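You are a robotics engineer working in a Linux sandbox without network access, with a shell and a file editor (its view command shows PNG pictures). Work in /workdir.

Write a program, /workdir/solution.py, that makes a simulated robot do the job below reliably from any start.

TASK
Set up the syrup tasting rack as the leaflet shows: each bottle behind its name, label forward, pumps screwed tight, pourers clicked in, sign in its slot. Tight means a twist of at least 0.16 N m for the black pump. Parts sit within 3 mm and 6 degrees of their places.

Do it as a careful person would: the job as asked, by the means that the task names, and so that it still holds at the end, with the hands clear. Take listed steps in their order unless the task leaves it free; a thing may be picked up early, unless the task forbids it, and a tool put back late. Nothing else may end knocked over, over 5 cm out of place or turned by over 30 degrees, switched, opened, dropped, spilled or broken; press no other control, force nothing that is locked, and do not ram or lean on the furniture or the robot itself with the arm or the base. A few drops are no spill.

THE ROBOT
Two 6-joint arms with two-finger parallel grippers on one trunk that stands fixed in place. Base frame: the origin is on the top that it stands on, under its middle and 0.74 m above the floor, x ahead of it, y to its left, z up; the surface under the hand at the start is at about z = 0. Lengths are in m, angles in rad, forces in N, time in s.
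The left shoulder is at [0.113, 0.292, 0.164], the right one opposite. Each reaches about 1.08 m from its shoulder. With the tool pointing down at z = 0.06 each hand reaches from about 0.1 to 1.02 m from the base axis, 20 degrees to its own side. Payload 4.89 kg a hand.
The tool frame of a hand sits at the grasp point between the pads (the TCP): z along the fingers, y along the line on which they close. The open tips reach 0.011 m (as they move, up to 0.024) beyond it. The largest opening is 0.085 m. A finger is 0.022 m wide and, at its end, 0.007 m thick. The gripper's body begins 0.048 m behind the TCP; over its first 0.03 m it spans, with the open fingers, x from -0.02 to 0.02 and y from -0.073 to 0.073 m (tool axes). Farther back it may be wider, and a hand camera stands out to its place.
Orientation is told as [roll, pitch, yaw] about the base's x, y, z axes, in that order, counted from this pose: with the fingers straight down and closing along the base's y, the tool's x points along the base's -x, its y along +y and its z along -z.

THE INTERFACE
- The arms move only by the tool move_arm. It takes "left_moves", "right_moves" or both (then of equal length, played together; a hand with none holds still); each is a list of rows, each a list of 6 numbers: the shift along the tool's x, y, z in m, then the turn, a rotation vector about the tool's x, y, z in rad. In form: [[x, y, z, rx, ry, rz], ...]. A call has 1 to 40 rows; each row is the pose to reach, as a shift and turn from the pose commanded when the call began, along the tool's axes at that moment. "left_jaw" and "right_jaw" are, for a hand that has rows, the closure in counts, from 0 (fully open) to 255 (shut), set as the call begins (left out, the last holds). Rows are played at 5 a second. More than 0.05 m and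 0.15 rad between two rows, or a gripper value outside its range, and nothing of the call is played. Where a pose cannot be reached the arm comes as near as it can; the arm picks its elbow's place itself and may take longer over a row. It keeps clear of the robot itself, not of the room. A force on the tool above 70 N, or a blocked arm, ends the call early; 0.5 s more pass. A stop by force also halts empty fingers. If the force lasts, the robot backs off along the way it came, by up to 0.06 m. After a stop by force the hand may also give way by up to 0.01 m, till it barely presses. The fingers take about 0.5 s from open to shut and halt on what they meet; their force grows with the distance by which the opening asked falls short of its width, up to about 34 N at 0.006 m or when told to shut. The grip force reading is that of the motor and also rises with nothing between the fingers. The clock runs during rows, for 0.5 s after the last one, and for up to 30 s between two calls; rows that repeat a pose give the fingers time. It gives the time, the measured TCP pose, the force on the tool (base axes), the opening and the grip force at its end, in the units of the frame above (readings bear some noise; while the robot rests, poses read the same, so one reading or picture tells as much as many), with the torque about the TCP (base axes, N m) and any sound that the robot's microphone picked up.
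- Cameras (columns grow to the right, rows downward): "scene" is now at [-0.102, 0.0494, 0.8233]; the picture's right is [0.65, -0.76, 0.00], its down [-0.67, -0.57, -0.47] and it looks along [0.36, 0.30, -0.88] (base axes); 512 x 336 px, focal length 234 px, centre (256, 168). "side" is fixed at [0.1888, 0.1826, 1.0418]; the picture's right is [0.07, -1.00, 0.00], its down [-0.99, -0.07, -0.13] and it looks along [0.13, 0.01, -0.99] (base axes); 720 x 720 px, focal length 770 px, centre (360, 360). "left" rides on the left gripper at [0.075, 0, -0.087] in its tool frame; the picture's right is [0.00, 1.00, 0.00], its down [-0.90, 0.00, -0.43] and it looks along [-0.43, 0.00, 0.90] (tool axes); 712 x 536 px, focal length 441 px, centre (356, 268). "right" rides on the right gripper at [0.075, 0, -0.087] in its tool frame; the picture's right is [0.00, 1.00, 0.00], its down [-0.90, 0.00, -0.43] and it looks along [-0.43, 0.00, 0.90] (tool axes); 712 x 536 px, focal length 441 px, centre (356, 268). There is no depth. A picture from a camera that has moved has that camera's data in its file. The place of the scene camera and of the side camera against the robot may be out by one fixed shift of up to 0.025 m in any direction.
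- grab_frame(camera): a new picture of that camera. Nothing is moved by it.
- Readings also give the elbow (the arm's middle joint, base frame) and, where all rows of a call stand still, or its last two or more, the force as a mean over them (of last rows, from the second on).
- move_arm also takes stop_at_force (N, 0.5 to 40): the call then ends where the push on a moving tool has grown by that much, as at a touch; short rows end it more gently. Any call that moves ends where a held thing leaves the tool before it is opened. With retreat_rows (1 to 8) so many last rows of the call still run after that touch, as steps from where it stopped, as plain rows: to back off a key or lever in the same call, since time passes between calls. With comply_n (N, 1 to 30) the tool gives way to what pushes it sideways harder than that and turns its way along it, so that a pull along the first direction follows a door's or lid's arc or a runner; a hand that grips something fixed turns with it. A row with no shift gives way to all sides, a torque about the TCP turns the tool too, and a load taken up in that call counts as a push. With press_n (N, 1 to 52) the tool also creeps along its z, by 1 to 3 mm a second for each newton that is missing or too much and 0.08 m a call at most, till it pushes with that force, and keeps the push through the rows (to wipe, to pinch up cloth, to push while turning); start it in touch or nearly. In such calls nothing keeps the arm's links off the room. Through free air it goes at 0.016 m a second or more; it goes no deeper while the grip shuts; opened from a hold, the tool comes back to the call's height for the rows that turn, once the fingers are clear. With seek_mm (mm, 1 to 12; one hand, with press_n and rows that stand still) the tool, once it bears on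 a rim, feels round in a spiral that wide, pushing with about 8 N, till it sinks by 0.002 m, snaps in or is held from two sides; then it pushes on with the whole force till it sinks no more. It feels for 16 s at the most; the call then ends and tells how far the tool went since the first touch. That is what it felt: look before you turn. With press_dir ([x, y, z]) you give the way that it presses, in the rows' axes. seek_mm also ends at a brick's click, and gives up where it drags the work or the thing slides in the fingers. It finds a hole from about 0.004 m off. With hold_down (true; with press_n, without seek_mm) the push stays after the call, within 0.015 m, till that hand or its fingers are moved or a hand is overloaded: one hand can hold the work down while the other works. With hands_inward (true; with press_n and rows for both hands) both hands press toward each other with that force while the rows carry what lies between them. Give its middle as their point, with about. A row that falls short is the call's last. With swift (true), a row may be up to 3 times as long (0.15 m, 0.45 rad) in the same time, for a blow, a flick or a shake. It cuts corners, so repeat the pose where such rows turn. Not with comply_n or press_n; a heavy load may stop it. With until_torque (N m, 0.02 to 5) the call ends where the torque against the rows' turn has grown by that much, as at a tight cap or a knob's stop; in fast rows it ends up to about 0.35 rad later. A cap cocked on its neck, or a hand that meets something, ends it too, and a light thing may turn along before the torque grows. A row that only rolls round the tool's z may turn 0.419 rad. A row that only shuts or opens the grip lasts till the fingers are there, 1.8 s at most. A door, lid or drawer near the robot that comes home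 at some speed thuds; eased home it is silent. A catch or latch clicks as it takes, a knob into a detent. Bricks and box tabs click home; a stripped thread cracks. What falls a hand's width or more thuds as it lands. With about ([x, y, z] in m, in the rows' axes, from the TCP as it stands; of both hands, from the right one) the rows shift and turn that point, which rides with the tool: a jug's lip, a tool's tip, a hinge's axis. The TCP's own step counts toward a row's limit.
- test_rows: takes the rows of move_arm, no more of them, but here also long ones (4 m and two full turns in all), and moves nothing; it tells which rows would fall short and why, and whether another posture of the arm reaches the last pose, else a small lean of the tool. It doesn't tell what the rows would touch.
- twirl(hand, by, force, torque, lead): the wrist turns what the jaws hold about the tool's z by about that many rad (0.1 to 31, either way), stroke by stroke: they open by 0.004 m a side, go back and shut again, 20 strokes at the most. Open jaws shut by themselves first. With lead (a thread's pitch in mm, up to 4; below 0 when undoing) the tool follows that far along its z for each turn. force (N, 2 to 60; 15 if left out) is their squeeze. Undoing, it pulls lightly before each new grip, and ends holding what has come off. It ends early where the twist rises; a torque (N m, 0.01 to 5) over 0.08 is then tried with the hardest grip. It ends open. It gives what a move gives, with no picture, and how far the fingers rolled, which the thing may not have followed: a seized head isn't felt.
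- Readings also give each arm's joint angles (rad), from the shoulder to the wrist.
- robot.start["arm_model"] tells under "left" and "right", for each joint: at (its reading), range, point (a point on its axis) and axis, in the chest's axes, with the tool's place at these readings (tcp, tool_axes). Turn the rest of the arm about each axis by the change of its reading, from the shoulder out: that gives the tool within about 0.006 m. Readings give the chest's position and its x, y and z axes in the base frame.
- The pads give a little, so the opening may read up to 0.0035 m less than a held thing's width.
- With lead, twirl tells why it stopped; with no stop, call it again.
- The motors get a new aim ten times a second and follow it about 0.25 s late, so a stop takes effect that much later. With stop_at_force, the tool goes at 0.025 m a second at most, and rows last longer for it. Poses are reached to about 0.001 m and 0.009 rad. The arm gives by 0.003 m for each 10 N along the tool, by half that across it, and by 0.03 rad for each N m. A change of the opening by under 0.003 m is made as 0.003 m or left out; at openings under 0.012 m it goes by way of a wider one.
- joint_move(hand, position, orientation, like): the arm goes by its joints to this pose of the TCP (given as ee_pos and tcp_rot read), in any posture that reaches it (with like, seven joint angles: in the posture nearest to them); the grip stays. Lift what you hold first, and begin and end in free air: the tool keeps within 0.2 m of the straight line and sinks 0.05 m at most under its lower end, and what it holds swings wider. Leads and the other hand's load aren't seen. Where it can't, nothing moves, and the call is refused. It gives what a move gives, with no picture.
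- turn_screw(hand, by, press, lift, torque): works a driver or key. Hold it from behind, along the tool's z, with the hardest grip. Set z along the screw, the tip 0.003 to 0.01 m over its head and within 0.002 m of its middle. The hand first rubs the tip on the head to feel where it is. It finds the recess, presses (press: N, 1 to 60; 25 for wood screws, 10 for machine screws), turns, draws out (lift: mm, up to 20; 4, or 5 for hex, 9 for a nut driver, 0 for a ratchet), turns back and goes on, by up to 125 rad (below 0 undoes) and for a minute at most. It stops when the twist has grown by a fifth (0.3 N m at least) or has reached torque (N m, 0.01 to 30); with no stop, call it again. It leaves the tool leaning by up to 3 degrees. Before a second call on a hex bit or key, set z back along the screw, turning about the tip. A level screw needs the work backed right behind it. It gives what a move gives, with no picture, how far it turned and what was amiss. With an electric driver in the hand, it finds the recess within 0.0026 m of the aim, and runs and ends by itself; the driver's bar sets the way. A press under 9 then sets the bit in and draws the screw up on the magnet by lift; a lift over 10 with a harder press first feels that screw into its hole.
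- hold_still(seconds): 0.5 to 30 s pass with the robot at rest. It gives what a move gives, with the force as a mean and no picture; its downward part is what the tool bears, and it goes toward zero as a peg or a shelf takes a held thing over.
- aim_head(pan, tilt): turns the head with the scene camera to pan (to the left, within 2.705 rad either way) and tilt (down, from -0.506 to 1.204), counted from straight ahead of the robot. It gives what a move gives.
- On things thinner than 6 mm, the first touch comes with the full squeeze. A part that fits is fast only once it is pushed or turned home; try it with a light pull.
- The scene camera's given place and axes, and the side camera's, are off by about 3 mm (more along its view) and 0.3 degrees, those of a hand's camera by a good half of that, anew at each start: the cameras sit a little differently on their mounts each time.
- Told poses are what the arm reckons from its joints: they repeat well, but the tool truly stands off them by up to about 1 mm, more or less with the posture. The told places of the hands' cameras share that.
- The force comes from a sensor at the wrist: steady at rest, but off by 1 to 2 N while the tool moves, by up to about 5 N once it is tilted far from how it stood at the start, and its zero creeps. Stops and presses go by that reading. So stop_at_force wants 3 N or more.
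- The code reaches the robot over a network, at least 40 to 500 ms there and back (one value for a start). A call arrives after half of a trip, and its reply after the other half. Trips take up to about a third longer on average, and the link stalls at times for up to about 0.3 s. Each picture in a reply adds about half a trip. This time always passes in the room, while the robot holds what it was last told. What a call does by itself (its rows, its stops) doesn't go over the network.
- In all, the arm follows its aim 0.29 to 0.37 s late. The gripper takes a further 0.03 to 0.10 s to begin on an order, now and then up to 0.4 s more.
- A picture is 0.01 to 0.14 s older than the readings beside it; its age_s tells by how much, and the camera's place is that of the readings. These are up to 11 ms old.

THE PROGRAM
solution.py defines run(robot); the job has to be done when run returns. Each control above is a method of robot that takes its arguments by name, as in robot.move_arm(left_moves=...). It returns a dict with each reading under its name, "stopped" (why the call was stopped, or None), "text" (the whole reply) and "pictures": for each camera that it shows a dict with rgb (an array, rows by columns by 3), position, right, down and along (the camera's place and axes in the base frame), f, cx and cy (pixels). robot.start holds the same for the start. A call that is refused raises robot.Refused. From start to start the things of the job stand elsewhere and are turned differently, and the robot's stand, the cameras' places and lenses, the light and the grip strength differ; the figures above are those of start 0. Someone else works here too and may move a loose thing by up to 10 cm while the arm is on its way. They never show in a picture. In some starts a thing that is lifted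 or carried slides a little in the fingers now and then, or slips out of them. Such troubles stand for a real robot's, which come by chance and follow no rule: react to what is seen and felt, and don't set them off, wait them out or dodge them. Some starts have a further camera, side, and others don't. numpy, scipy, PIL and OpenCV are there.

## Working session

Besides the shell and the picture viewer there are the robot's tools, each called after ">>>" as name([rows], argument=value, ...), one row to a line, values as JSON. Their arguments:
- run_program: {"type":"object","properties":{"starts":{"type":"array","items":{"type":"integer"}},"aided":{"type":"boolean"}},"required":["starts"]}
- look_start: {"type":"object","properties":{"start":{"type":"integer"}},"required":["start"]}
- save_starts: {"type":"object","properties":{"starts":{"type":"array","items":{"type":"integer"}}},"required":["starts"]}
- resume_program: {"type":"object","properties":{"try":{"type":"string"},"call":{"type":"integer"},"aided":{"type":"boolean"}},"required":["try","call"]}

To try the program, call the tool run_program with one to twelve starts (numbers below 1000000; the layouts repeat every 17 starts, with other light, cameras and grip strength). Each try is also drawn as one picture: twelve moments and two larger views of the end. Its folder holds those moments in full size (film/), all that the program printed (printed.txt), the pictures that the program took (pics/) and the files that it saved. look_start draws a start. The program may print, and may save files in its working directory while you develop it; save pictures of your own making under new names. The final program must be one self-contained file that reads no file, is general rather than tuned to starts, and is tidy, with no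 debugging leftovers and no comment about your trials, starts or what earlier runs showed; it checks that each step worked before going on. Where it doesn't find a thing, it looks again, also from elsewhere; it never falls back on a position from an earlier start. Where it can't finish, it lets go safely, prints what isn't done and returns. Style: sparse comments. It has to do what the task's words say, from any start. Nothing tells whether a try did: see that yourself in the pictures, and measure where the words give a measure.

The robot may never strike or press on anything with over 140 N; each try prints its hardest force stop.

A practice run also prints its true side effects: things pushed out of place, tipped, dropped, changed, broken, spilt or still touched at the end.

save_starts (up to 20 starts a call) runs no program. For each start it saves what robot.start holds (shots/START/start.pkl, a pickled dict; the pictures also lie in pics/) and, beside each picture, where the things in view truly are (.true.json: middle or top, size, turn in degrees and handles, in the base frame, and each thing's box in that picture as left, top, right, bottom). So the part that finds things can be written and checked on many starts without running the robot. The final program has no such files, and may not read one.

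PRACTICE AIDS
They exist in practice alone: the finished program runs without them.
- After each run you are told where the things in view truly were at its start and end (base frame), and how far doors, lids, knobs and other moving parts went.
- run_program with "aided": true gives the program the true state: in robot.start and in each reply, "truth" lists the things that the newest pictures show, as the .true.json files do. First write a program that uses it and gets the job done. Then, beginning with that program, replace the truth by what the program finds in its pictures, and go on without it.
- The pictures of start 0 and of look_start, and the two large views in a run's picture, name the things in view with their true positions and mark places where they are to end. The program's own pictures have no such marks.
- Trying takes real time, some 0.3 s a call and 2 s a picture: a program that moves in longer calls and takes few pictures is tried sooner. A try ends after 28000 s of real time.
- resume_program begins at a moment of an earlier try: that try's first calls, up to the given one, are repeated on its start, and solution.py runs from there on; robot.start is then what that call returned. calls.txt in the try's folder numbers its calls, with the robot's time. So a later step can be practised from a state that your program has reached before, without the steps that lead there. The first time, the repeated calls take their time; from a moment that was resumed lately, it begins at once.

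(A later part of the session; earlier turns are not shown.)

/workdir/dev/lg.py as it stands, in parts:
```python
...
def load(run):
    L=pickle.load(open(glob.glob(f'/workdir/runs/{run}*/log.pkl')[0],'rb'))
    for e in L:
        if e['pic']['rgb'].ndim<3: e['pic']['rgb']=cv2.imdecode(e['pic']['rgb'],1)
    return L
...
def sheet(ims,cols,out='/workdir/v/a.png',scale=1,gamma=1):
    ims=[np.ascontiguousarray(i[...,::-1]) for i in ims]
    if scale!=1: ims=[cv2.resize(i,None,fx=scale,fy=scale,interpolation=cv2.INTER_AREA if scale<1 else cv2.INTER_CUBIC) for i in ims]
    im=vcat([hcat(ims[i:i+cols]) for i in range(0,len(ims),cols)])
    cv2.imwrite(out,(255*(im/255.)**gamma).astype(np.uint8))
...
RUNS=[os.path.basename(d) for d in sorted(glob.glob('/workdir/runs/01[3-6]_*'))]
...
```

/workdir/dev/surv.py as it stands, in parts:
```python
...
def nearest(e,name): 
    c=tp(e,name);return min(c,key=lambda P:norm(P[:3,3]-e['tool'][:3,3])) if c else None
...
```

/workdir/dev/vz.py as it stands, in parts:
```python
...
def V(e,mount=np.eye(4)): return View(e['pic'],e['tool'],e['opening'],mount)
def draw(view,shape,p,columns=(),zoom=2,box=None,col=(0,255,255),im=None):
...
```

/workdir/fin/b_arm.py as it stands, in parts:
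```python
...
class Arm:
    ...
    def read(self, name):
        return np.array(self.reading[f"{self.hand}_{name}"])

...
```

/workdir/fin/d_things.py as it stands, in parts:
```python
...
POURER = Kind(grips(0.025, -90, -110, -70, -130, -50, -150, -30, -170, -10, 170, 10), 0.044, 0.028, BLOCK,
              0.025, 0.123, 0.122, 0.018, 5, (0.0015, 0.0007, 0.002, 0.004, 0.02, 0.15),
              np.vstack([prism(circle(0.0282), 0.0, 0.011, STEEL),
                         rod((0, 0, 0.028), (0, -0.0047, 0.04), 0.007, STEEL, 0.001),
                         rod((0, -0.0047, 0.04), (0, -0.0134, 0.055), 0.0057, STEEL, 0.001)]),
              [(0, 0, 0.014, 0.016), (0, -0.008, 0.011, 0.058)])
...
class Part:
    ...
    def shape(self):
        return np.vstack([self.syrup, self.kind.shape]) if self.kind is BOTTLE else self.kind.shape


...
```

```bash
cd /workdir && cat fin/e_scene.py fin/f_job.py
```

```text
# ---------------------------------------------------------------- what is known of the table

MOUNT_SPREAD = (0.002, 0.002, 0.003, 0.004, 0.004, 0.004)


class Scene:
    def __init__(self):
        self.mount, self.calibrated = np.eye(4), False
        self.holders = {}
        self.parts = ([Part(name, BOTTLE, x) for name, x in zip(SYRUPS, POCKETS)]
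                      + [Part(f"{name} pump", PUMP, x) for name, x in list(zip(SYRUPS, POCKETS))[::2]]
                      + [Part(f"{name} pourer", POURER, x) for name, x in list(zip(SYRUPS, POCKETS))[1::2]]
                      + [Part("sign", SIGN, SLOT)])

    def seat(self, part):
        return self.holders[RACK] @ shift(part.along, 0, part.kind.seat)

    def seated(self, part):
        return part.pose is not None and norm((part.pose - self.seat(part))[:3, 3]) < 0.014

    def columns(self, without=None):
        things = list(self.holders.items()) + [(part, part.pose) for part in self.parts]
        return np.vstack([ROBOT_COLUMNS] + [placed_columns(p, getattr(thing, "kind", thing).columns)
                                            for thing, p in things if thing is not without and p is not None])

    def top(self, without=None):
        return self.columns(without)[len(ROBOT_COLUMNS):, 2].max(initial=0.15)

    def move_holder(self, holder, p):
        if holder is RACK and RACK in self.holders:
            for part in filter(self.seated, self.parts):
                part.pose = p @ inv(self.holders[RACK]) @ part.pose
        self.holders[holder] = p

    def find_holder(self, views, holder, taken):
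        known = self.holders.get(holder)
        p = None if known is None else best_fit(views, holder.shape, [known], flat(0.002, 0.01), self.columns(holder))
        if p is None:
            yaws = np.arange(0, 2 * np.pi if holder is RACK else np.pi, 0.02 / max(holder.size[0], 0.2))
            starts = candidates(chart(views, holder.level, is_wood), holder.size,
                                [(x, holder.hole) for x in holder.places], yaws, taken)
            p = best_fit(views, holder.shape, starts, flat(0.003, 0.008 / holder.size[0]), ())
        if p is not None and holder is RACK and not self.calibrated:
            p, _, self.mount = fit(views, holder.shape, p, flat(0.001, 0.003), mount_spread=MOUNT_SPREAD)
            self.calibrated = True
        return p

    def find_part(self, views, part):
        kind, columns = part.kind, self.columns(part)
        places = [self.seat(part)] if part.views else []
        if kind is BOTTLE:
            p = best_fit(views, part.syrup, places, flat(0.002, 0.02), columns)
            if p is None:
                values = chart(views, 0.069, coloured(*SYRUPS[part.name]))
                starts = candidates(values, (0.045, 0.045), (), rad(np.arange(0, 90, 10)), columns)
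                p = best_fit(views, part.syrup, starts, flat(0.006, 0.25), columns, enough=0.48)
            return None if p is None else self.label_forward(part, p, views)
        if kind.holder in self.holders:
            holder = self.holders[kind.holder]
            if kind is SIGN and np.cos(yaw_of(holder) - yaw_of(self.holders[RACK])) < 0:
                holder = holder @ turn(z=np.pi)
            others = [other.pose for other in self.parts if other.kind is kind and other.pose is not None]
            places += [p for p in (holder @ shift(x, 0, kind.rest) for x in kind.holder.places)
                       if all(apart(p, other) > 0.02 for other in others)]
        for place in places:
            p = self.find_at(sorted(views, key=lambda view: apart(view.camera, place))[:4], part, place)
            if p is not None:
                return p
        return None

    def find_at(self, views, part, place):
        """The part near this place, however it is turned."""
        if part.kind is SIGN:
            return best_fit(views, part.shape, [place], flat(0.003, 0.03), self.columns(part))
        starts = [place @ turn(z=rad(yaw)) for yaw in (0, 180, 90, 270, 30, 60, 120, 150, 210, 240, 300, 330)]
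        spread = flat(0.0015, 0.15, 0.004 * (apart(place, self.seat(part)) < 0.01))
        return best_fit(views, part.shape, starts, spread, self.columns(part), enough=0.62)

    def label_forward(self, part, p, views):
        """The bottle's pose with its front on the face most likely to bear the label."""
        def evidence(face):
            seen = [label_contrast(view, face, self.columns(part)) for view in views]
            return sum(min(area, 400) * (np.clip(contrast, 0, 0.2) - 0.07) for contrast, area in seen if area > 60)
        return max((p @ turn(z=k * np.pi / 2) for k in range(4)), key=evidence)

    def update(self, views, held=None):
        """Finds the holders and the loose parts anew; returns whether all were found."""
        taken = ROBOT_COLUMNS
        for holder in HOLDERS:
            p = self.find_holder(views, holder, taken)
            if p is not None:
                self.move_holder(holder, p)
                taken = np.vstack([taken, placed_columns(p, holder.columns)])
            elif holder is RACK:
                return False
            else:
                self.holders.pop(holder, None)
        loose = [part for part in self.parts if not part.done and part is not held]
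        for part in loose:
            part.pose = None
        for part in loose:
            part.pose, part.views = self.find_part(views, part), tuple(views)
        return all(part.pose is not None for part in loose)

    def recheck(self, part, view):
        """Refits the part in a new picture; returns whether it is as it was thought to be."""
        before, columns = part.pose, self.columns(part)
        if part.kind is BOTTLE:
            fits = [fit([view], shape, before, flat(0.003, 0.05), columns)[:2] for shape in (part.syrup, part.shape)]
            p, share = max(fits, key=lambda result: result[1])
            part.views += (view,)
            part.pose = self.label_forward(part, p, part.views) if share > 0.33 else None
        else:
            part.pose = self.find_at([view], part, before)
        if part.pose is None:
            raise Trouble("it is not where it was")
        return apart(part.pose, before) < 0.004 and abs(wrap(yaw_of(part.pose) - yaw_of(before))) < 0.1


# ---------------------------------------------------------------- the job

HOVER_Z, CROSS_Z = 0.20, 0.24
SURVEY_CENTRE = (0.33, 0.19, 0.45)
CAMERA_IN_TOOL = shift(0.075, 0, -0.087)
NUDGES = ((0, 0), (0, 0), (0.0013, 0), (-0.0013, 0), (0, 0.002), (0, -0.002), (0.0026, 0), (-0.0026, 0))
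THREAD_TURNS, THREAD_PITCH, TIGHT = 3, 0.003, 0.3


class Job:
    def __init__(self, robot):
        self.robot, self.scene = robot, Scene()
        self.arm = Arm(robot, "right", park_left(robot, robot.aim_head(pan=-0.6, tilt=1.0)))
        self.held = self.grip = None
        self.spots = []

    # ------------------------------------------------------------ looking

    def look(self):
        self.arm.settle()
        picture = self.robot.grab_frame(camera="right")["pictures"]["right"]
        return View(picture, self.arm.pose(), float(self.arm.read("opening")), self.scene.mount)

    def survey(self, wanted=None):
        """Looks at the table from rings of places till the wanted part, or else every part, is found."""
        for radius, phase in ((0.16, 0.0), (0.22, 0.5), (0.09, 0.25)):
            views = []
            for angle in 0.4 - (np.arange(7) + phase) * 2 * np.pi / 7:
                camera = upright(*SURVEY_CENTRE, angle) @ shift(x=-radius) @ turn(y=0.24) @ DOWN
                tool = camera @ inv(CAMERA_IN_TOOL)
                if workable(eased(tool)):
                    self.arm.travel(tool, 0.3, opening=None if self.held else FULL_OPENING)
                    views.append(self.look())
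            if self.scene.update(views, self.held) or (wanted and wanted.pose is not None):
                return
        if RACK not in self.scene.holders:
            raise Trouble("the rack is not to be seen")

    def check_rack(self, view):
        scene = self.scene
        p = best_fit([view], RACK.shape, [scene.holders[RACK]], flat(0.0015, 0.004), scene.columns(RACK))
        if p is None:
            self.survey()
        else:
            scene.move_holder(RACK, p)
        return p is not None

    def check_hold(self, view):
        """The tool's pose in the held part's frame, as the picture shows it."""
        part = self.held
        tool, share, _ = fit([view], moved(inv(self.grip), part.shape), view.tool, part.kind.play)
        if share < 0.3:
            raise Trouble("it is not seen in the fingers")
        part.pose = tool @ inv(self.grip)
        return inv(part.pose) @ view.tool

    # ------------------------------------------------------------ taking

    def choose_grip(self, part, places):
        """The first of its grips that the arm can make at all these places with room to spare."""
        kind, columns = part.kind, self.scene.columns(part)

        def merit(grip):
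            if not all(workable(shift(z=0.02 * (kind is BOTTLE and p is part.pose)) @ p @ grip) for p in places):
                return -1.0
            room = min(clearance(p @ grip, kind.opening, columns[norm(columns[:, :2] - p[:2, 3], axis=1) > 0.005])
                       for p in places)
            return min(room, 0.008) - 0.0005 * [g is grip for g in kind.grips].index(True)
        grip = max(kind.grips, key=merit)
        return grip if merit(grip) > -1 else None

    def far_grip(self, part):
        """A grip on a bottle's neck with the hand leant toward the arm's base."""
        out = outward(part.pose)
        neck = upright(*apply(part.pose, (0, 0, 0.106)), np.arctan2(-out[1], -out[0]) + 0.17)
        for lean in np.arange(0.15, 0.85, 0.05):
            tool = neck @ turn(y=lean) @ shift(z=0.012) @ DOWN
            if part.kind is BOTTLE and workable(shift(z=0.12) @ tool):
                return inv(part.pose) @ tool
        raise Trouble("it is out of reach")

    def take(self, part):
        """Picks the part up; returns whether the grip suits its place in the rack."""
        arm, scene, kind = self.arm, self.scene, part.kind
        for _ in range(8):
            grip = self.choose_grip(part, [part.pose, scene.seat(part)])
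            suits = grip is not None
            grip = grip if suits else self.far_grip(part)
            start = part.pose
            arm.travel(at_height(start @ grip, HOVER_Z), CROSS_Z, opening=kind.opening)
            if not scene.recheck(part, self.look()) and (suits or apart(start, part.pose) > 0.004):
                continue
            grip = grip if suits else self.far_grip(part)
            tool = part.pose @ grip
            if arm.line(tool, step=0.01, stop_at_force=5):
                raise Trouble("the hand met something")
            if scene.recheck(part, self.look()) or (not suits and apart(start, part.pose) < 0.004):
                break
        else:
            raise Trouble("it keeps moving")
        self.close_on(part, grip if suits else self.far_grip(part))
        self.spots += [part.pose] * (kind is BOTTLE and not scene.seated(part))
        arm.lift(kind.depth + 0.01, step=0.012)
        return suits

    def close_on(self, part, grip):
        self.arm.line(part.pose @ grip)
        opening = self.arm.jaws(0.0)
        if abs(opening - part.kind.width) > 0.004:
            raise Trouble("the fingers did not close on it")
        self.held, self.grip, self.source = part, grip, part.pose

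    def release(self):
        self.arm.jaws(self.held.kind.opening)
        self.held = None
        self.arm.rise(HOVER_Z)

    # ------------------------------------------------------------ setting down

    def carry_height(self):
        part = self.held
        return self.scene.top(part) + self.grip[2, 3] + (0 if part.kind in (BOTTLE, SIGN) else part.kind.depth) + 0.02

    def lower(self, goal, hold, pivot=None):
        """Lowers the held part till it bears; returns whether it got down to the goal."""
        arm, kind = self.arm, self.held.kind
        arm.line(shift(z=kind.depth + 0.006) @ goal @ hold, pivot)
        arm.line(shift(z=-0.008) @ goal @ hold, pivot, step=0.006, stop_at_force=kind.touch)
        self.held.pose = arm.pose() @ inv(hold)
        return self.held.pose[2, 3] - goal[2, 3] < 0.005

    def set_nearer(self, part):
        """Stands the held bottle where another one stood, within easy reach."""
        columns = self.scene.columns(part)
        for spot in sorted(self.spots, key=lambda p: norm(p[:2, 3] - BASE[:2])):
            goal = shift(*(spot - self.source)[:2, 3]) @ self.source
            room = (norm(columns[:, :2] - spot[:2, 3], axis=1) - columns[:, 3]).min()
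            if room > 0.04 and workable(goal @ self.grip) and clearance(goal @ self.grip, part.kind.opening, columns) > 0:
                self.arm.travel(shift(z=0.04) @ goal @ self.grip, self.carry_height())
                if self.lower(goal, self.grip):
                    part.pose, part.views = goal, ()
                    return self.release()
        raise Trouble("there is no room to set it nearer")

    def insert(self, part):
        arm, scene, kind = self.arm, self.scene, part.kind
        hold, height = self.grip, self.carry_height()
        above = shift(y=0.012 * (kind is SIGN), z=kind.depth + 0.015)
        for nudge in NUDGES:
            arm.travel(scene.seat(part) @ above @ hold, height, at_height(scene.seat(part), kind.mouth))
            view = self.look()
            hold = self.check_hold(view)
            if kind is BOTTLE and label_contrast(view, part.pose, ())[0] < 0.07:
                raise Trouble("its label is not on the side that was expected")
            if not self.check_rack(view):
                continue
            goal = scene.seat(part) @ shift(*nudge)
            arm.clicked, height = False, 0.0
            if self.lower(goal, hold, at_height(goal, kind.mouth)):
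                return
            arm.lift(0.005)
        raise Trouble("it does not go in")

    # ------------------------------------------------------------ making fast

    def inspect(self, part):
        """Looks at a part in the rack; returns the grip used for that and its error of pose."""
        seat = self.scene.seat(part)
        grip = self.choose_grip(part, [seat])
        if grip is None:
            raise Trouble("its place is out of reach")
        self.arm.travel(at_height(seat @ grip, HOVER_Z), CROSS_Z, opening=part.kind.opening)
        view = self.look()
        self.check_rack(view)
        self.scene.recheck(part, view)
        return grip, as_row(inv(self.scene.seat(part)) @ part.pose)

    def regrip(self, part, grip):
        if self.arm.line(part.pose @ grip, step=0.01, stop_at_force=6):
            raise Trouble("the hand met something")
        self.close_on(part, grip)

    def align(self, part):
        """Takes hold of a part that lies on its bottle's neck, turned to the front."""
        arm = self.arm
        for _ in range(4):
            grip, error = self.inspect(part)
            self.regrip(part, grip)
            if abs(error[5]) < rad(2.3):
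                return
            arm.lift(0.006)
            arm.line(shift(z=0.006) @ part.pose @ turn(z=-error[5]) @ grip)
            arm.lift(-0.012, step=0.004, stop_at_force=4)
            part.pose = part.pose @ turn(z=-error[5])
            self.release()
        raise Trouble("it cannot be turned to the front")

    def screw(self, part):
        """Turns the held pump down in half turns, then feels that it is tight."""
        arm, axis = self.arm, part.pose
        end = np.clip(arm.joints()[5] + np.pi / 2, np.pi - 2.95, 2.95)
        turned, full = 0.0, 2 * np.pi * THREAD_TURNS
        while True:
            roll, start = arm.joints()[5], arm.aim
            by = min(end - roll, full - turned + 0.3)
            count = int(by / (0.2 if by > full - turned - 0.5 else 0.4)) + 1
            rows = [start @ turn(z=by * k / count) for k in range(1, count + 1)]
            stopped = arm.play(rows, press_n=4, until_torque=0.12)
            turned += arm.joints()[5] - roll
            if stopped or turned > full - 0.3:
                break
            sunk = THREAD_PITCH * turned / (2 * np.pi)
            tool = upright(*axis[:2, 3], PUMP.seat + self.grip[2, 3] - sunk, yaw_of(arm.aim @ DOWN)) @ DOWN
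            arm.play([arm.aim] * 3 + [eased(shift(z=z) @ tool) for z in (0.021, 0.042)], PUMP.opening)
            arm.line(shift(z=0.042) @ tool @ turn(z=-np.pi))
            if arm.line(tool @ turn(z=-np.pi), step=0.01, stop_at_force=6):
                raise Trouble("the hand met something")
            arm.jaws(0.0)
        for _ in range(20):
            arm.line(arm.aim @ turn(z=0.035))
            twist = abs(arm.read("torque")[2])
            if twist > 0.4:
                break
        arm.line(arm.aim @ turn(z=-0.05))
        self.release()
        if twist < TIGHT:
            raise Trouble("it does not come tight")

    def click_in(self, part):
        """Pushes the held pourer home, with the fingertips if the grip slips."""
        arm = self.arm
        for _ in range(6):
            if not arm.clicked:
                arm.lift(-0.002)
        self.release()
        if arm.clicked:
            return
        grip, _ = self.inspect(part)
        arm.jaws(0.014)
        arm.line(shift(z=0.008) @ part.pose @ grip, step=0.004, stop_at_force=25)
        arm.rise(HOVER_Z)
        if not arm.clicked:
            raise Trouble("it does not click in")

    def finish(self, part):
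        if part.kind is POURER:
            if not self.held:
                self.align(part)
            self.click_in(part)
        elif self.held:
            self.release()
        if part.kind is PUMP:
            self.align(part)
            self.screw(part)
        _, error = self.inspect(part)
        if norm(error[:2]) > 0.003 or abs(error[5]) > rad(6):
            raise Trouble("it is not in its place")
        part.done = True

    # ------------------------------------------------------------ the whole

    def let_go(self):
        """Puts back what is still in the fingers, opens them and draws the hand up."""
        arm, part = self.arm, self.held
        arm.settle()
        if part and arm.read("opening") > part.kind.width - 0.004 and "left the tool" not in str(arm.stopped):
            if apart(arm.aim, self.source @ self.grip) > 0.01:
                arm.travel(shift(z=part.kind.depth + 0.01) @ self.source @ self.grip, self.carry_height())
            arm.line(shift(z=-0.008) @ self.source @ self.grip, step=0.006, stop_at_force=5)
        arm.jaws(max(float(arm.read("opening")), part.kind.opening if part else 0.03))
        self.held = None
        arm.rise(CROSS_Z)

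    def do(self, part):
        for attempt in range(6):
            try:
                if attempt or part.pose is None:
                    self.survey(part)
                if part.pose is None:
                    raise Trouble("it is not to be seen")
                if not self.scene.seated(part):
                    if not self.take(part):
                        self.set_nearer(part)
                        if not self.take(part):
                            raise Trouble("it is out of reach")
                    self.insert(part)
                return self.finish(part)
            except Trouble as trouble:
                print(f"{part.name}: {trouble}")
                self.let_go()

    def work(self):
        self.survey()
        parts = self.scene.parts
        bottles = sorted(parts[:5], key=lambda part: 9 if part.pose is None else norm(part.pose[:2, 3] - BASE[:2]))
        for part in bottles + parts[5:]:
            if all(bottle.done for bottle in bottles if bottle is not part and bottle.along == part.along):
                self.do(part)
        self.arm.travel(upright(*SURVEY_CENTRE[:2], 0.33, yaw_of(self.arm.aim @ DOWN)) @ DOWN, 0.3)


def run(robot):
    job = Job(robot)
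    try:
        job.work()
    except Trouble as trouble:
        print(f"Stopped: {trouble}")
    undone = [part.name for part in job.scene.parts if not part.done]
    print("Not done: " + ", ".join(undone) if undone else "The rack is set up.")
```

```bash
cd /workdir && cat dev/wrap.py dev/fz.py
```

```text
# ======== dev only
import pickle,sys,traceback,time as _time
def truth_pose(t):
    n=t['name'];c=t['centre'];P=upright(*c,rad(t['yaw']))
    if 'bottle' in n: return P@shift(z=-0.056)
    if n=='black pump': return P@shift(0,0.014,0.0195)
    if n=='steel pourer': return P@shift(0,0.0015,-0.020)
    if n=='tasting sign': return P@shift(z=-0.055)
    return at_height(P,0)
LOG=[];EV=[];JOB=[None]
np.set_printoptions(precision=1,suppress=True,linewidth=170)
def ev(*a):
    EV.append('%6.1f '%JOB[0].arm.reading['time']+' '.join(str(x) for x in a))
class Spy:
    def __init__(s,r): s.r=r;s.n=0
    def __getattr__(s,k):
        v=getattr(s.r,k)
        if not callable(v) or k=='Refused': return v
        def f(**kw):
            s.n+=1;o=v(**kw)
            if k=='grab_frame': s.last=o
            elif JOB[0] is not None:
                h=[l for l in o['text'].splitlines() if l.startswith('heard')]
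                if h or o.get('stopped'): ev('   call',s.n,k,(o.get('stopped') or '')[:70],h,np.array(o['right_ee_pos'])*1000,o['right_contact_force'])
            return o
        return f
_look=Job.look
def look(s):
    v=_look(s);g=s.robot.last;pic=dict(g['pictures']['right']);pic['rgb']=cv2.imencode('.png',pic['rgb'])[1]
    tag=sys._getframe(1).f_code.co_name;tag=sys._getframe(2).f_code.co_name if tag=='w' else tag
    LOG.append(dict(tag=tag,cam='right',pic=pic,tool=v.tool,opening=float(s.arm.read('opening')),truth=g.get('truth',[]),part=CUR[0],held=s.held and s.held.name,grip=s.grip,mount=s.scene.mount,call=s.robot.n,
        poses={p.name:p.pose for p in s.scene.parts},holders={h.name:p for h,p in s.scene.holders.items()}))
    return v
Job.look=look;CUR=[None]
def terr(part):
    n={BOTTLE:part.name,PUMP:'black pump',POURER:'steel pourer',SIGN:'tasting sign'}[part.kind]
    c=[t for t in LOG[-1]['truth'] if n in t['name']]
    if not c or part.pose is None: return None
    t=min(c,key=lambda t:norm(truth_pose(t)[:3,3]-part.pose[:3,3]));d=as_row(inv(truth_pose(t))@part.pose);return np.r_[d[:3]*1000,np.degrees(d[5]),t['tilt']]
def mm(r): return np.r_[r[:3]*1000,np.degrees(r[3:])]
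def spy(cls,name,after):
    f=getattr(cls,name)
    def w(s,*a,**k):
        try: r=f(s,*a,**k)
        except Trouble as e: ev(name,'raised',e);raise
        after(s,r,*a);return r
    setattr(cls,name,w)
_do=Job.do
def do(s,part): CUR[0]=part.name;ev('==',part.name,'call',s.robot.n);_do(s,part)
Job.do=do
_init=Job.__init__
def init(s,r): _init(s,r);JOB[0]=s
Job.__init__=init
spy(Scene,'update',lambda s,r,*a:ev('update',r,len(s.holders),'mount',mm(as_row(s.mount)),[p.name for p in s.parts if p.pose is None],'pic',len(LOG)-1))
spy(Scene,'recheck',lambda s,r,p,v:ev('recheck',r,terr(p),'pic',len(LOG)-1))
spy(Job,'check_hold',lambda s,r,v:ev('hold',mm(as_row(inv(r)@s.grip)),terr(s.held),'pic',len(LOG)-1))
_mh=Scene.move_holder
def mh(s,h,p):
    if h is RACK and h in s.holders and JOB[0]: ev('rack',mm(as_row(inv(s.holders[h])@p))[[0,1,5]])
    _mh(s,h,p)
Scene.move_holder=mh
spy(Job,'lower',lambda s,r,g,*a:ev('lower',r,mm(as_row(inv(g)@s.held.pose))))
spy(Job,'inspect',lambda s,r,p:ev('inspect',mm(r[1])[[0,1,2,5]]))
spy(Job,'screw',lambda s,r,p:ev('screwed'))
_run=run
def run(robot):
    try: _run(Spy(robot))
    except Exception: traceback.print_exc(file=sys.stdout)
    finally:
        pickle.dump(LOG,open('log.pkl','wb'));open('events.txt','w').write('\n'.join(EV)+'\n')
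        if JOB[0]: print('t',JOB[0].arm.reading['time'],'calls',JOB[0].robot.n,'pics',len(LOG),'failed lowers',sum('lower False' in e for e in EV))
exec(open('/workdir/dev/lg.py').read().replace("exec(open('/workdir/src/a_geom.py').read()+open('/workdir/src/b_arm.py').read()+open('/workdir/src/c_parts.py').read())","exec(''.join(open(f).read() for f in sorted(glob.glob('/workdir/fin/[a-z]_*.py'))))"))
_s=open('/workdir/dev/vz.py').read();import time
exec(_s[_s.index('def V('):])
_s=open('/workdir/dev/surv.py').read()
exec(_s[_s.index('SR='):_s.index('def shape_of')]);exec(_s[_s.index('def tnear'):])
FLAVOURS=tuple(SYRUPS)
def tname(part): return {BOTTLE:part.name,PUMP:'black pump',POURER:'steel pourer',SIGN:'tasting sign'}[part.kind]
def perr(part,P,T):
    c=tp(T,tname(part))
    if P is None or not c: return None
    return e3(P,min(c,key=lambda Q:norm(Q[:3,3]-P[:3,3])))
```

```bash
cd /workdir && grep -v "^ *[0-9.]* rack" runs/022_start112/events.txt | cut -c1-150 | head -120; ls runs/022_start112
```

```text
  37.2 update True 4 mount [-1.8 -0.  -2.8  0.1 -0.   0.1] [] pic 5
  37.2 == mango call 22
  50.2 recheck True [ 0.3  0.3 -0.  -0.4  0. ] pic 6
  55.5 recheck True [ 0.2  0.5 -0.  -0.4  0. ] pic 7
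  65.4 hold [-0.8  0.   0.9  0.1  0.  -0. ] [-0.1  0.5 -1.  -0.1  0. ] pic 8
  66.6    call 39 move_arm stopped in row 8 (right hand): the force on the tool changed by as muc [] [250.4 295.3 128.3] [0.3, -0.2, -2.6]
  69.2 lower True [-0.6  0.8 -0.6  0.2 -0.1  0.2]
  76.0 recheck True [-0.4  1.2 -0.6 -0.2  0. ] pic 9
  76.0 inspect [-0.4  0.8 -0.6  0.1]
  76.0 == mint call 46
  87.3 recheck True [ 0.1 -0.6  0.   0.2  0. ] pic 10
  92.8 recheck True [-0.  -0.3  0.   0.4  0. ] pic 11
 108.8 hold [-1.   0.2  1.1  0.   0.4  0.2] [-0.3  0.6 -0.7 -0.3  0. ] pic 12
 110.0    call 66 move_arm stopped in row 8 (right hand): the force on the tool changed by as muc [] [308.9 336.6 128.4] [0.2, 0.7, -3.2]
 112.6 lower True [-0.5 -0.1 -0.7 -0.1  0.1 -0. ]
 119.4 recheck True [-0.3  0.8 -0.7 -0.2  0. ] pic 13
 119.4 inspect [-0.7 -0.6 -0.7  0.1]
 119.4 == rose call 73
 124.5 recheck True [-0.6  0.  -0.  -0.6  0. ] pic 14
 129.8 recheck True [-0.5  0.7 -0.  -0.5  0. ] pic 15
 139.6 hold [-0.3  0.3  0.5  0.   0.3 -0.2] [-0.5  0.8 -0.1  0.   0. ] pic 16
 140.7    call 91 move_arm stopped in row 8 (right hand): the force on the tool changed by as muc [] [368.9 377.1 128. ] [-0.4, 0.0, -2.5]
 143.3 lower True [-1.  -0.2 -0.5 -0.   0.2 -0.1]
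 150.1 recheck True [-1.2  0.2 -0.5  0.4  0. ] pic 17
 150.1 inspect [-0.9 -0.2 -0.5 -0.3]
 150.1 == caramel call 98
 156.0 recheck True [-0.1  0.7 -0.   0.7  0. ] pic 18
 161.3 recheck True [-0.   0.8 -0.   0.4  0. ] pic 19
 172.7 hold [-0.5 -0.   0.9  0.   0.1  0.5] [-0.3  0.6 -1.5 -0.   0. ] pic 20
 173.8    call 116 move_arm stopped in row 8 (right hand): the force on the tool changed by as muc [] [131.7 213.4 127.8] [-0.1, 0.4, -2.2]
 176.4 lower True [-0.5 -0.2 -1.1 -0.   0.1 -0.2]
 183.4 recheck True [-0.2 -0.1 -1.1 -0.5  0. ] pic 21
 183.4 inspect [-0.5 -0.2 -1.1 -0.1]
 183.4 == blueberry call 123
 190.0 recheck True [-1.1 -0.2  0.  -0.3  0. ] pic 22
 195.3 recheck True [-0.8  0.5  0.  -0.   0. ] pic 23
 206.3 hold [-1.1  0.2  0.4  0.  -0.   0.1] [-0.5  0.6 -1.2 -0.1  0. ] pic 24
 207.4    call 141 move_arm stopped in row 8 (right hand): the force on the tool changed by as muc [] [190.3 253.6 127.7] [-0.3, 0.1, -2.1]
 210.1 lower True [ 0.7  0.6 -0.7 -0.1 -0.1  0.2]
 217.0 recheck True [-0.7 -0.1 -0.7 -0.3  0. ] pic 25
 217.0 inspect [ 0.5  0.1 -0.7  0. ]
 217.0 == rose pump call 148
 223.1 recheck True [-0.4 -0.  -0.5 -0.5  0. ] pic 26
 228.0 recheck True [-0.2 -0.4 -0.5 -0.6  0. ] pic 27
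 243.0 hold [ 2.   0.1 -0.9 -0.  -1.6 -0.4] [-0.3  0.7  1.5 -0.1  0. ] pic 28
 244.1    call 167 move_arm stopped in row 17 (right hand): the force on the tool changed by as mu [] [368.  378.5 140.7] [0.3, 0.4, 0.6]
 248.8 lower True [-0.6 -0.   1.4  0.1  0.1  0.2]
 255.8 recheck True [-0.1  0.7  0.7 -0.3  0. ] pic 29
 255.8 inspect [-0.7  1.   1.  -0.1]
 353.7    call 214 move_arm stopped in row 9 (right hand): the torque grew by the amount asked; th [] [368.8 376.1 130.9] [-2.1, 1.6, 0.4]
 368.4 screwed
 372.6 recheck True [ 0.3  1.7  1.6 -0.5  0. ] pic 30
 372.6 inspect [ 0.5  1.5 -7.1 -0.3]
 372.6 == mango pump call 232
 381.2 recheck True [-0.1 -0.5 -0.5 -0.2  0. ] pic 31
 386.1 recheck True [-0.1 -0.9 -0.5 -0.8  0. ] pic 32
 399.5 hold [-0.5  0.2 -0.2  0.  -0.5 -0.2] [-0.6  0.5  0.5 -0.9  0. ] pic 33
 400.7    call 250 move_arm stopped in row 17 (right hand): the force on the tool changed by as mu [] [250.7 294.4 140.8] [-0.4, -0.1, 0.6]
 405.4 lower True [-0.1 -0.2  0.8 -0.1  0.  -0.2]
 412.2 recheck True [-0.7  1.6  1.3  0.4  0. ] pic 34
 412.2 inspect [-0.4  1.3  1.6  0.6]
 510.7    call 297 move_arm stopped in row 9 (right hand): the torque grew by the amount asked; th [] [250.9 293.5 131.1] [-1.6, 2.5, 0.2]
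 525.5 screwed
 529.7 recheck True [ 0.3  2.   2.5 -0.3  0. ] pic 35
 529.7 inspect [ 0.3  1.7 -6.2 -0.1]
 529.7 == caramel pump call 315
 538.3 recheck True [-0.1 -0.3 -0.5 -0.3  0. ] pic 36
 543.2 recheck True [-0.2 -0.4 -0.5 -0.7  0. ] pic 37
 556.6 hold [ 0.7  0.2  0.3 -0.1 -0.6 -1.1] [0.4 0.6 0.6 0.7 0. ] pic 38
 557.8    call 333 move_arm stopped in row 17 (right hand): the force on the tool changed by as mu [] [131.1 212.6 141.1] [-0.3, -0.2, 0.7]
 562.5 lower True [ 0.6 -0.   0.6 -0.  -0.2  0.1]
 569.3 recheck True [-0.2  0.4  1.   0.5  0. ] pic 39
 569.3 inspect [ 0.2  1.3  1.3 -0.1]
 668.7    call 380 move_arm stopped in row 9 (right hand): the torque grew by the amount asked; th [] [131.8 211.6 131.2] [-1.1, 3.2, 0.2]
 684.3 screwed
 688.5 recheck True [-0.7  2.   2.3  0.6  0. ] pic 40
 688.5 inspect [ 0.2  1.3 -6.4 -1.1]
 688.5 == mint pourer call 399
 693.7 recheck True [-0.6  0.5 -0.   3.   0. ] pic 41
 701.8 recheck True [-0.2  0.4 -0.  -0.2  0. ] pic 42
 711.3 hold [ 1.6  0.3 -1.3  0.1 -0.3 -1.4] [-0.1  1.3  0.7  1.4  1. ] pic 43
 712.4    call 417 move_arm stopped in row 6 (right hand): the force on the tool changed by as muc [] [309.1 337.  148.3] [-0.6, 0.2, 1.0]
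 714.3 lower True [-0.2 -0.   1.6  0.1 -0.2  0.1]
 717.9    call 422 move_arm  ['heard: snap'] [308.9 336.9 146.9] [-0.8, -2.2, 17.6]
 726.0 recheck True [-0.2  1.2  1.2 -0.   0. ] pic 44
 726.0 inspect [-0.7 -0.4  0.2 -0.8]
 726.0 == blueberry pourer call 429
 731.4 recheck False [  1.1   0.5  -0.  179.8   0. ] pic 45
 741.5 recheck False [ 0.9 -0.6 -0.  -1.   0. ] pic 46
 752.0 recheck False [   1.1    0.4   -0.  -179.2    0. ] pic 47
 762.1 recheck False [ 0.7 -0.5 -0.   0.8  0. ] pic 48
 772.4 recheck False [   1.1    0.1   -0.  -178.1    0. ] pic 49
 782.7 recheck False [ 0.5 -0.2 -0.   0.8  0. ] pic 50
 793.2 recheck False [ 1.5 -1.2 -0.  -7.7  0. ] pic 51
 798.0 recheck True [ 0.8 -0.1 -0.  -4.2  0. ] pic 52
 806.0 recheck True [ 0.6  0.2 -0.  -1.7  0. ] pic 53
 815.5 hold [-0.1  0.2 -0.4 -0.   0.3 -0.8] [ 0.4  0.5  0.4 -1.1  0. ] pic 54
 816.6    call 488 move_arm stopped in row 6 (right hand): the force on the tool changed by as muc [] [190.7 253.2 147.7] [-1.2, 0.2, 1.2]
 818.6 lower True [ 0.4 -0.4  0.1 -0.  -0.1  0.2]
 821.3    call 492 move_arm  ['heard: snap'] [191.  253.9 146.7] [-3.2, -3.2, 15.0]
 829.8 recheck True [-0.3  0.6  0.2 -0.2  0. ] pic 55
 829.8 inspect [ 0.3 -0.5 -0.8  1.1]
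 829.8 == sign call 499
 837.1 recheck True [-1.   0.9  0.  -0.3  0. ] pic 56
 842.6 recheck True [-0.7  0.3 -0.   0.6  0. ] pic 57
 853.4 hold [-1.2  0.3  0.2 -0.   0.6  0.1] [-0.9  0.7 -1.2 -0.1  0. ] pic 58
 854.5    call 517 move_arm stopped in row 8 (right hand): the force on the tool changed by as muc [] [ 70.8 170.9 115.6] [-1.7, -0.5, 0.8]
 857.0 lower True [-0.4 -0.2 -0.6  0.1  0.4  0.1]
 864.0 recheck True [-1.8  1.1 -0.6 -1.5  0. ] pic 59
 864.0 inspect [-1.1  0.6 -0.6 -1.1]
calls.txt
events.txt
film
film.png
log.pkl
pics
printed.txt
solution.py
```

```bash
cd /workdir && cat dev/lg.py; sed -n '/^def V(/,$p' dev/vz.py; sed -n '/^SR=/,/^def shape_of/p;/^def tnear/,$p' dev/surv.py
```

```text
import cv2,pickle,numpy as np,glob,os,sys
def load(run):
    L=pickle.load(open(glob.glob(f'/workdir/runs/{run}*/log.pkl')[0],'rb'))
    for e in L:
        if e['pic']['rgb'].ndim<3: e['pic']['rgb']=cv2.imdecode(e['pic']['rgb'],1)
    return L
def hcat(ims):
    H=max(i.shape[0] for i in ims);return np.hstack([np.pad(i,((0,H-i.shape[0]),(0,4),(0,0))) for i in ims])
def vcat(ims):
    W=max(i.shape[1] for i in ims);return np.vstack([np.pad(i,((0,4),(0,W-i.shape[1]),(0,0))) for i in ims])
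def sheet(ims,cols,out='/workdir/v/a.png',scale=1,gamma=1):
    ims=[np.ascontiguousarray(i[...,::-1]) for i in ims]
    if scale!=1: ims=[cv2.resize(i,None,fx=scale,fy=scale,interpolation=cv2.INTER_AREA if scale<1 else cv2.INTER_CUBIC) for i in ims]
    im=vcat([hcat(ims[i:i+cols]) for i in range(0,len(ims),cols)])
    cv2.imwrite(out,(255*(im/255.)**gamma).astype(np.uint8))
exec(open('/workdir/src/a_geom.py').read()+open('/workdir/src/b_arm.py').read()+open('/workdir/src/c_parts.py').read())
def truth_pose(t):
    n=t['name'];c=t['centre'];P=upright(*c,rad(t['yaw']))
    if 'bottle' in n: return P@shift(z=-0.056)
    if n=='black pump': return P@shift(0,0.014,0.0195)
    if n=='steel pourer': return P@shift(0,0.0015,-0.020)
    if n=='tasting sign': return P@shift(z=-0.055)
    if n=='pump stand': return at_height(P,0)@turn(z=np.pi/2)
    return at_height(P,0)
def tp(e,name): return [truth_pose(t) for t in e['truth'] if name in t['name']]
def proj(p,X):
    d=np.asarray(X)-p['position'];z=d@p['along']
    return np.stack([p['cx']+p['f']*(d@p['right'])/z,p['cy']+p['f']*(d@p['down'])/z],-1)-0.5
RUNS=[os.path.basename(d) for d in sorted(glob.glob('/workdir/runs/01[3-6]_*'))]
def loadtag(run,tags,cam='right'):
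    L=[e for e in pickle.load(open(glob.glob(f'/workdir/runs/{run}*/log.pkl')[0],'rb')) if e['tag'] in tags and e['cam']==cam]
    for e in L: e['pic']['rgb']=cv2.imdecode(e['pic']['rgb'],1)
    return L
def V(e,mount=np.eye(4)): return View(e['pic'],e['tool'],e['opening'],mount)
def draw(view,shape,p,columns=(),zoom=2,box=None,col=(0,255,255),im=None):
    if im is None: im=cv2.resize(np.clip(view.image[...,:3]*170,0,255).astype(np.uint8),None,fx=zoom,fy=zoom,interpolation=cv2.INTER_CUBIC)
    s=moved(p,shape);tc=view.camera[:3,3]-s[:,:3]
    l,r=((s[:,k:k+3]*tc).sum(1)>0 for k in(6,9));s=s[l!=r];s=s[~view.hidden(s[:,:3],columns)]
    uv=view.project(s[:,:3]);ok=view.sample(uv[None])[1][0] if len(uv) else []
    for u in uv[ok]:
        x,y=((u+.5)*zoom-.5).round().astype(int);im[max(y-zoom//3,0):y+1,max(x-zoom//3,0):x+1]=col
    if box is not None:
        c=((view.project(p[:3,3]+(0,0,box[2]))+.5)*zoom).astype(int);im=np.pad(im,((2000,2000),(2000,2000),(0,0)))[c[1]+2000-box[1]*zoom:c[1]+2000+box[1]*zoom,c[0]+2000-box[0]*zoom:c[0]+2000+box[0]*zoom].copy()
    return im
def err(P,T):
    d=as_row(inv(T)@P);return np.r_[d[:3]*1000,np.degrees(d[3:])]
np.set_printoptions(precision=1,suppress=True,linewidth=170)
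def ortho(view,P,z,x0,x1,y0,y1,res,grid=True):
    X,Y=np.meshgrid(np.arange(x0,x1,res),np.arange(y1,y0,-res))
    rgb,ok=view.sample(view.project(apply(P,np.dstack([X,Y,0*X+z]))))
    im=np.clip(255*(rgb*0.7*(0.6+0.4*ok[...,None]))**0.7,0,255).astype(np.uint8)
    if grid:
        for x in np.arange(np.ceil(x0*100),x1*100):
            for y in np.arange(np.ceil(y0*100),y1*100):
                i,j=round((y1-y/100)/res),round((x/100-x0)/res);im[i:i+2,j:j+2]=(255,0,0) if x and y else (0,0,255)
    return im
SR=[r for r in RUNS if r[:3] in('015','016')]
def truth_all(L):
    T={}
    for e in L:
        for t in e['truth']: T[(t['name'],tuple(t['centre']))]=t
    return dict(truth=list(T.values()))
MOUNT=(.002,.002,.003,.004,.004,.004)
def calib(r):
    f=f'/workdir/cache/{r}.pkl'
    if not os.path.exists(f):
        views=[V(e) for e in loadtag(r,['survey'])]
        R,s=scan([(chart(views,.04,is_wood),slab(.44,.08,POCKETS,.052))],.48,rad(np.arange(0,360,3)),[])
        R,q,m=fit(views,RACK_SHAPE,R,(.003,.003,0,0,0,.02))
        R,q,m=fit(views,RACK_SHAPE,R,(.001,.001,0,0,0,.003),mount_spread=MOUNT)
        pickle.dump((R,m),open(f,'wb'))
    return pickle.load(open(f,'rb'))
def e3(P,T,mod=360):
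    d=err(P,T);return np.array([d[0],d[1],(np.degrees(yaw_of(P)-yaw_of(T))+mod/2)%mod-mod/2])
def nearest(e,name): 
    c=tp(e,name);return min(c,key=lambda P:norm(P[:3,3]-e['tool'][:3,3])) if c else None
def tune(make,params,items,rounds=4,step=.0002):
    "items: (view,pose,spread,extra,columns)"
    params=dict(params);items=[list(i) for i in items]
    def val(pr):
        cache={};s=0
        for v,P,sp,x,cols in items:
            if x not in cache: cache[x]=make(x,**pr)
            c=gather(v,cache[x],P,cols,1)[0]
            s+=np.sqrt(c[:,1]).mean() if len(c) else 0
        return s/len(items)
    for k in range(rounds):
        for it in items: it[1]=fit(it[0],make(it[3],**params),it[1],it[2],it[4])[0]
        best=val(params)
        for n in params:
            for sgn in(1,-1):
                for j in range(15):
                    t=dict(params);t[n]+=sgn*step;v=val(t)
                    if v>best: best,params=v,t
                    else: break
        print(round(best,4),{n:round(float(v)*1000,1) for n,v in params.items()},flush=True)
    return params
def shape_of(n): return np.vstack([LABEL_SHAPE,SYRUP_SHAPES[n]]) if n in FLAVOURS else {'black pump':PUMP_SHAPE,'steel pourer':POURER_SHAPE,'tasting sign':SIGN_SHAPE}[n]
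def tnear(e,n): return min([t for t in e['truth'] if n in t['name']],key=lambda t:norm(np.array(t['centre'])-e['tool'][:3,3]))
```

```bash
cd /workdir && cat > /tmp/a.py <<'E'
exec(open('dev/fz.py').read())
L=load('022_start112')
ims=[]
for i in (41,42,43,44,45,46,51,53,54,55):
    e=L[i];v=V(e,e['mount']);T=nearest(e,'steel pourer')
    a=draw(v,POURER.shape[:0+1],T,zoom=3,box=(55,65,.025));ims.append(a)
sheet(ims,5)
E
python /tmp/a.py
```

```text
(no output)
```

View /workdir/v/a.png

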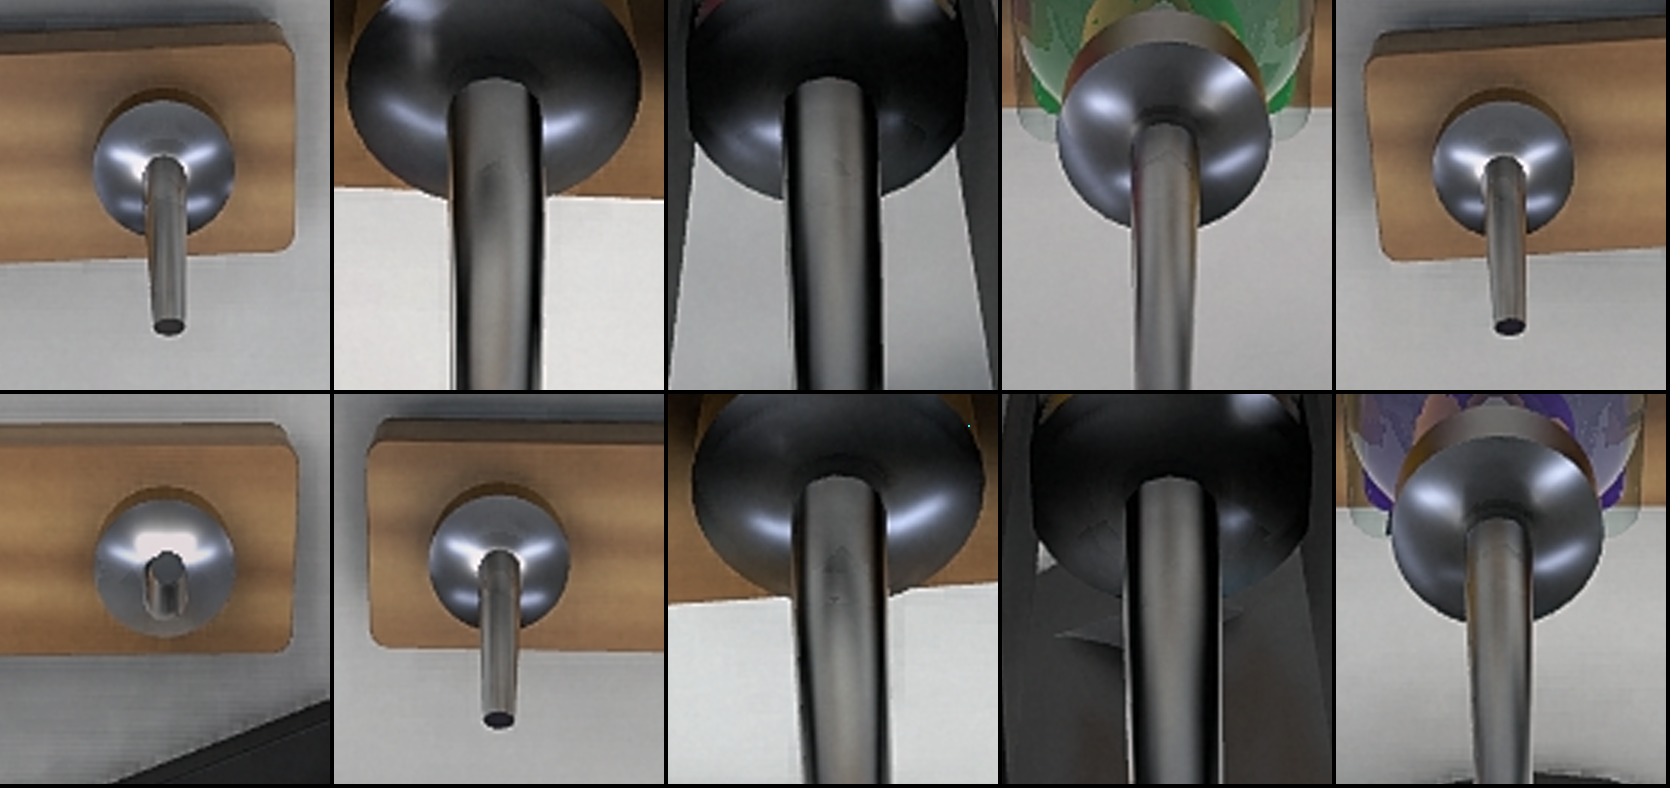

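```bash
cd /workdir && cat > /tmp/a.py <<'E'
exec(open('dev/fz.py').read())
from collections import Counter
C=Counter()
for r in RUNS:
    L=pickle.load(open(f'runs/{r}/log.pkl','rb'))
    for e in L:
        C[(r[:3],e['tag'],e['cam'],str(e.get('part')))]+=1
for k,v in sorted(C.items()):
    if 'pourer' in k[3] : print(k,v)
print(L[0].keys())
E
python /tmp/a.py; du -sh runs; df -h /workdir | tail -1
```

```text
('013', 'around', 'right', 'steel pourer') 2
('013', 'gripped', 'right', 'steel pourer') 2
('013', 'hover', 'right', 'steel pourer') 2
('013', 'lifted', 'right', 'steel pourer') 2
('013', 'over', 'right', 'steel pourer') 2
('013', 'placed', 'right', 'steel pourer') 2
('014', 'around', 'right', 'steel pourer') 14
('014', 'gripped', 'right', 'steel pourer') 9
('014', 'hover', 'right', 'steel pourer') 14
('014', 'lifted', 'right', 'steel pourer') 9
('014', 'over', 'right', 'steel pourer') 9
('014', 'placed', 'right', 'steel pourer') 9
('015', 'around', 'right', 'steel pourer') 6
('015', 'gripped', 'right', 'steel pourer') 6
('015', 'hover', 'right', 'steel pourer') 6
('015', 'lifted', 'right', 'steel pourer') 6
('015', 'loose', 'right', 'steel pourer') 9
('015', 'over', 'right', 'steel pourer') 6
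('015', 'placed', 'right', 'steel pourer') 6
('015', 'regripped', 'right', 'steel pourer') 9
('016', 'around', 'right', 'steel pourer') 24
('016', 'gripped', 'right', 'steel pourer') 24
('016', 'hover', 'right', 'steel pourer') 24
('016', 'over', 'right', 'steel pourer') 24
dict_keys(['tag', 'cam', 'pic', 'tool', 'opening', 'truth', 'part', 'along', 'time'])
2.1G	runs
/dev/vda        252G  3.8G   78G   5% /
```

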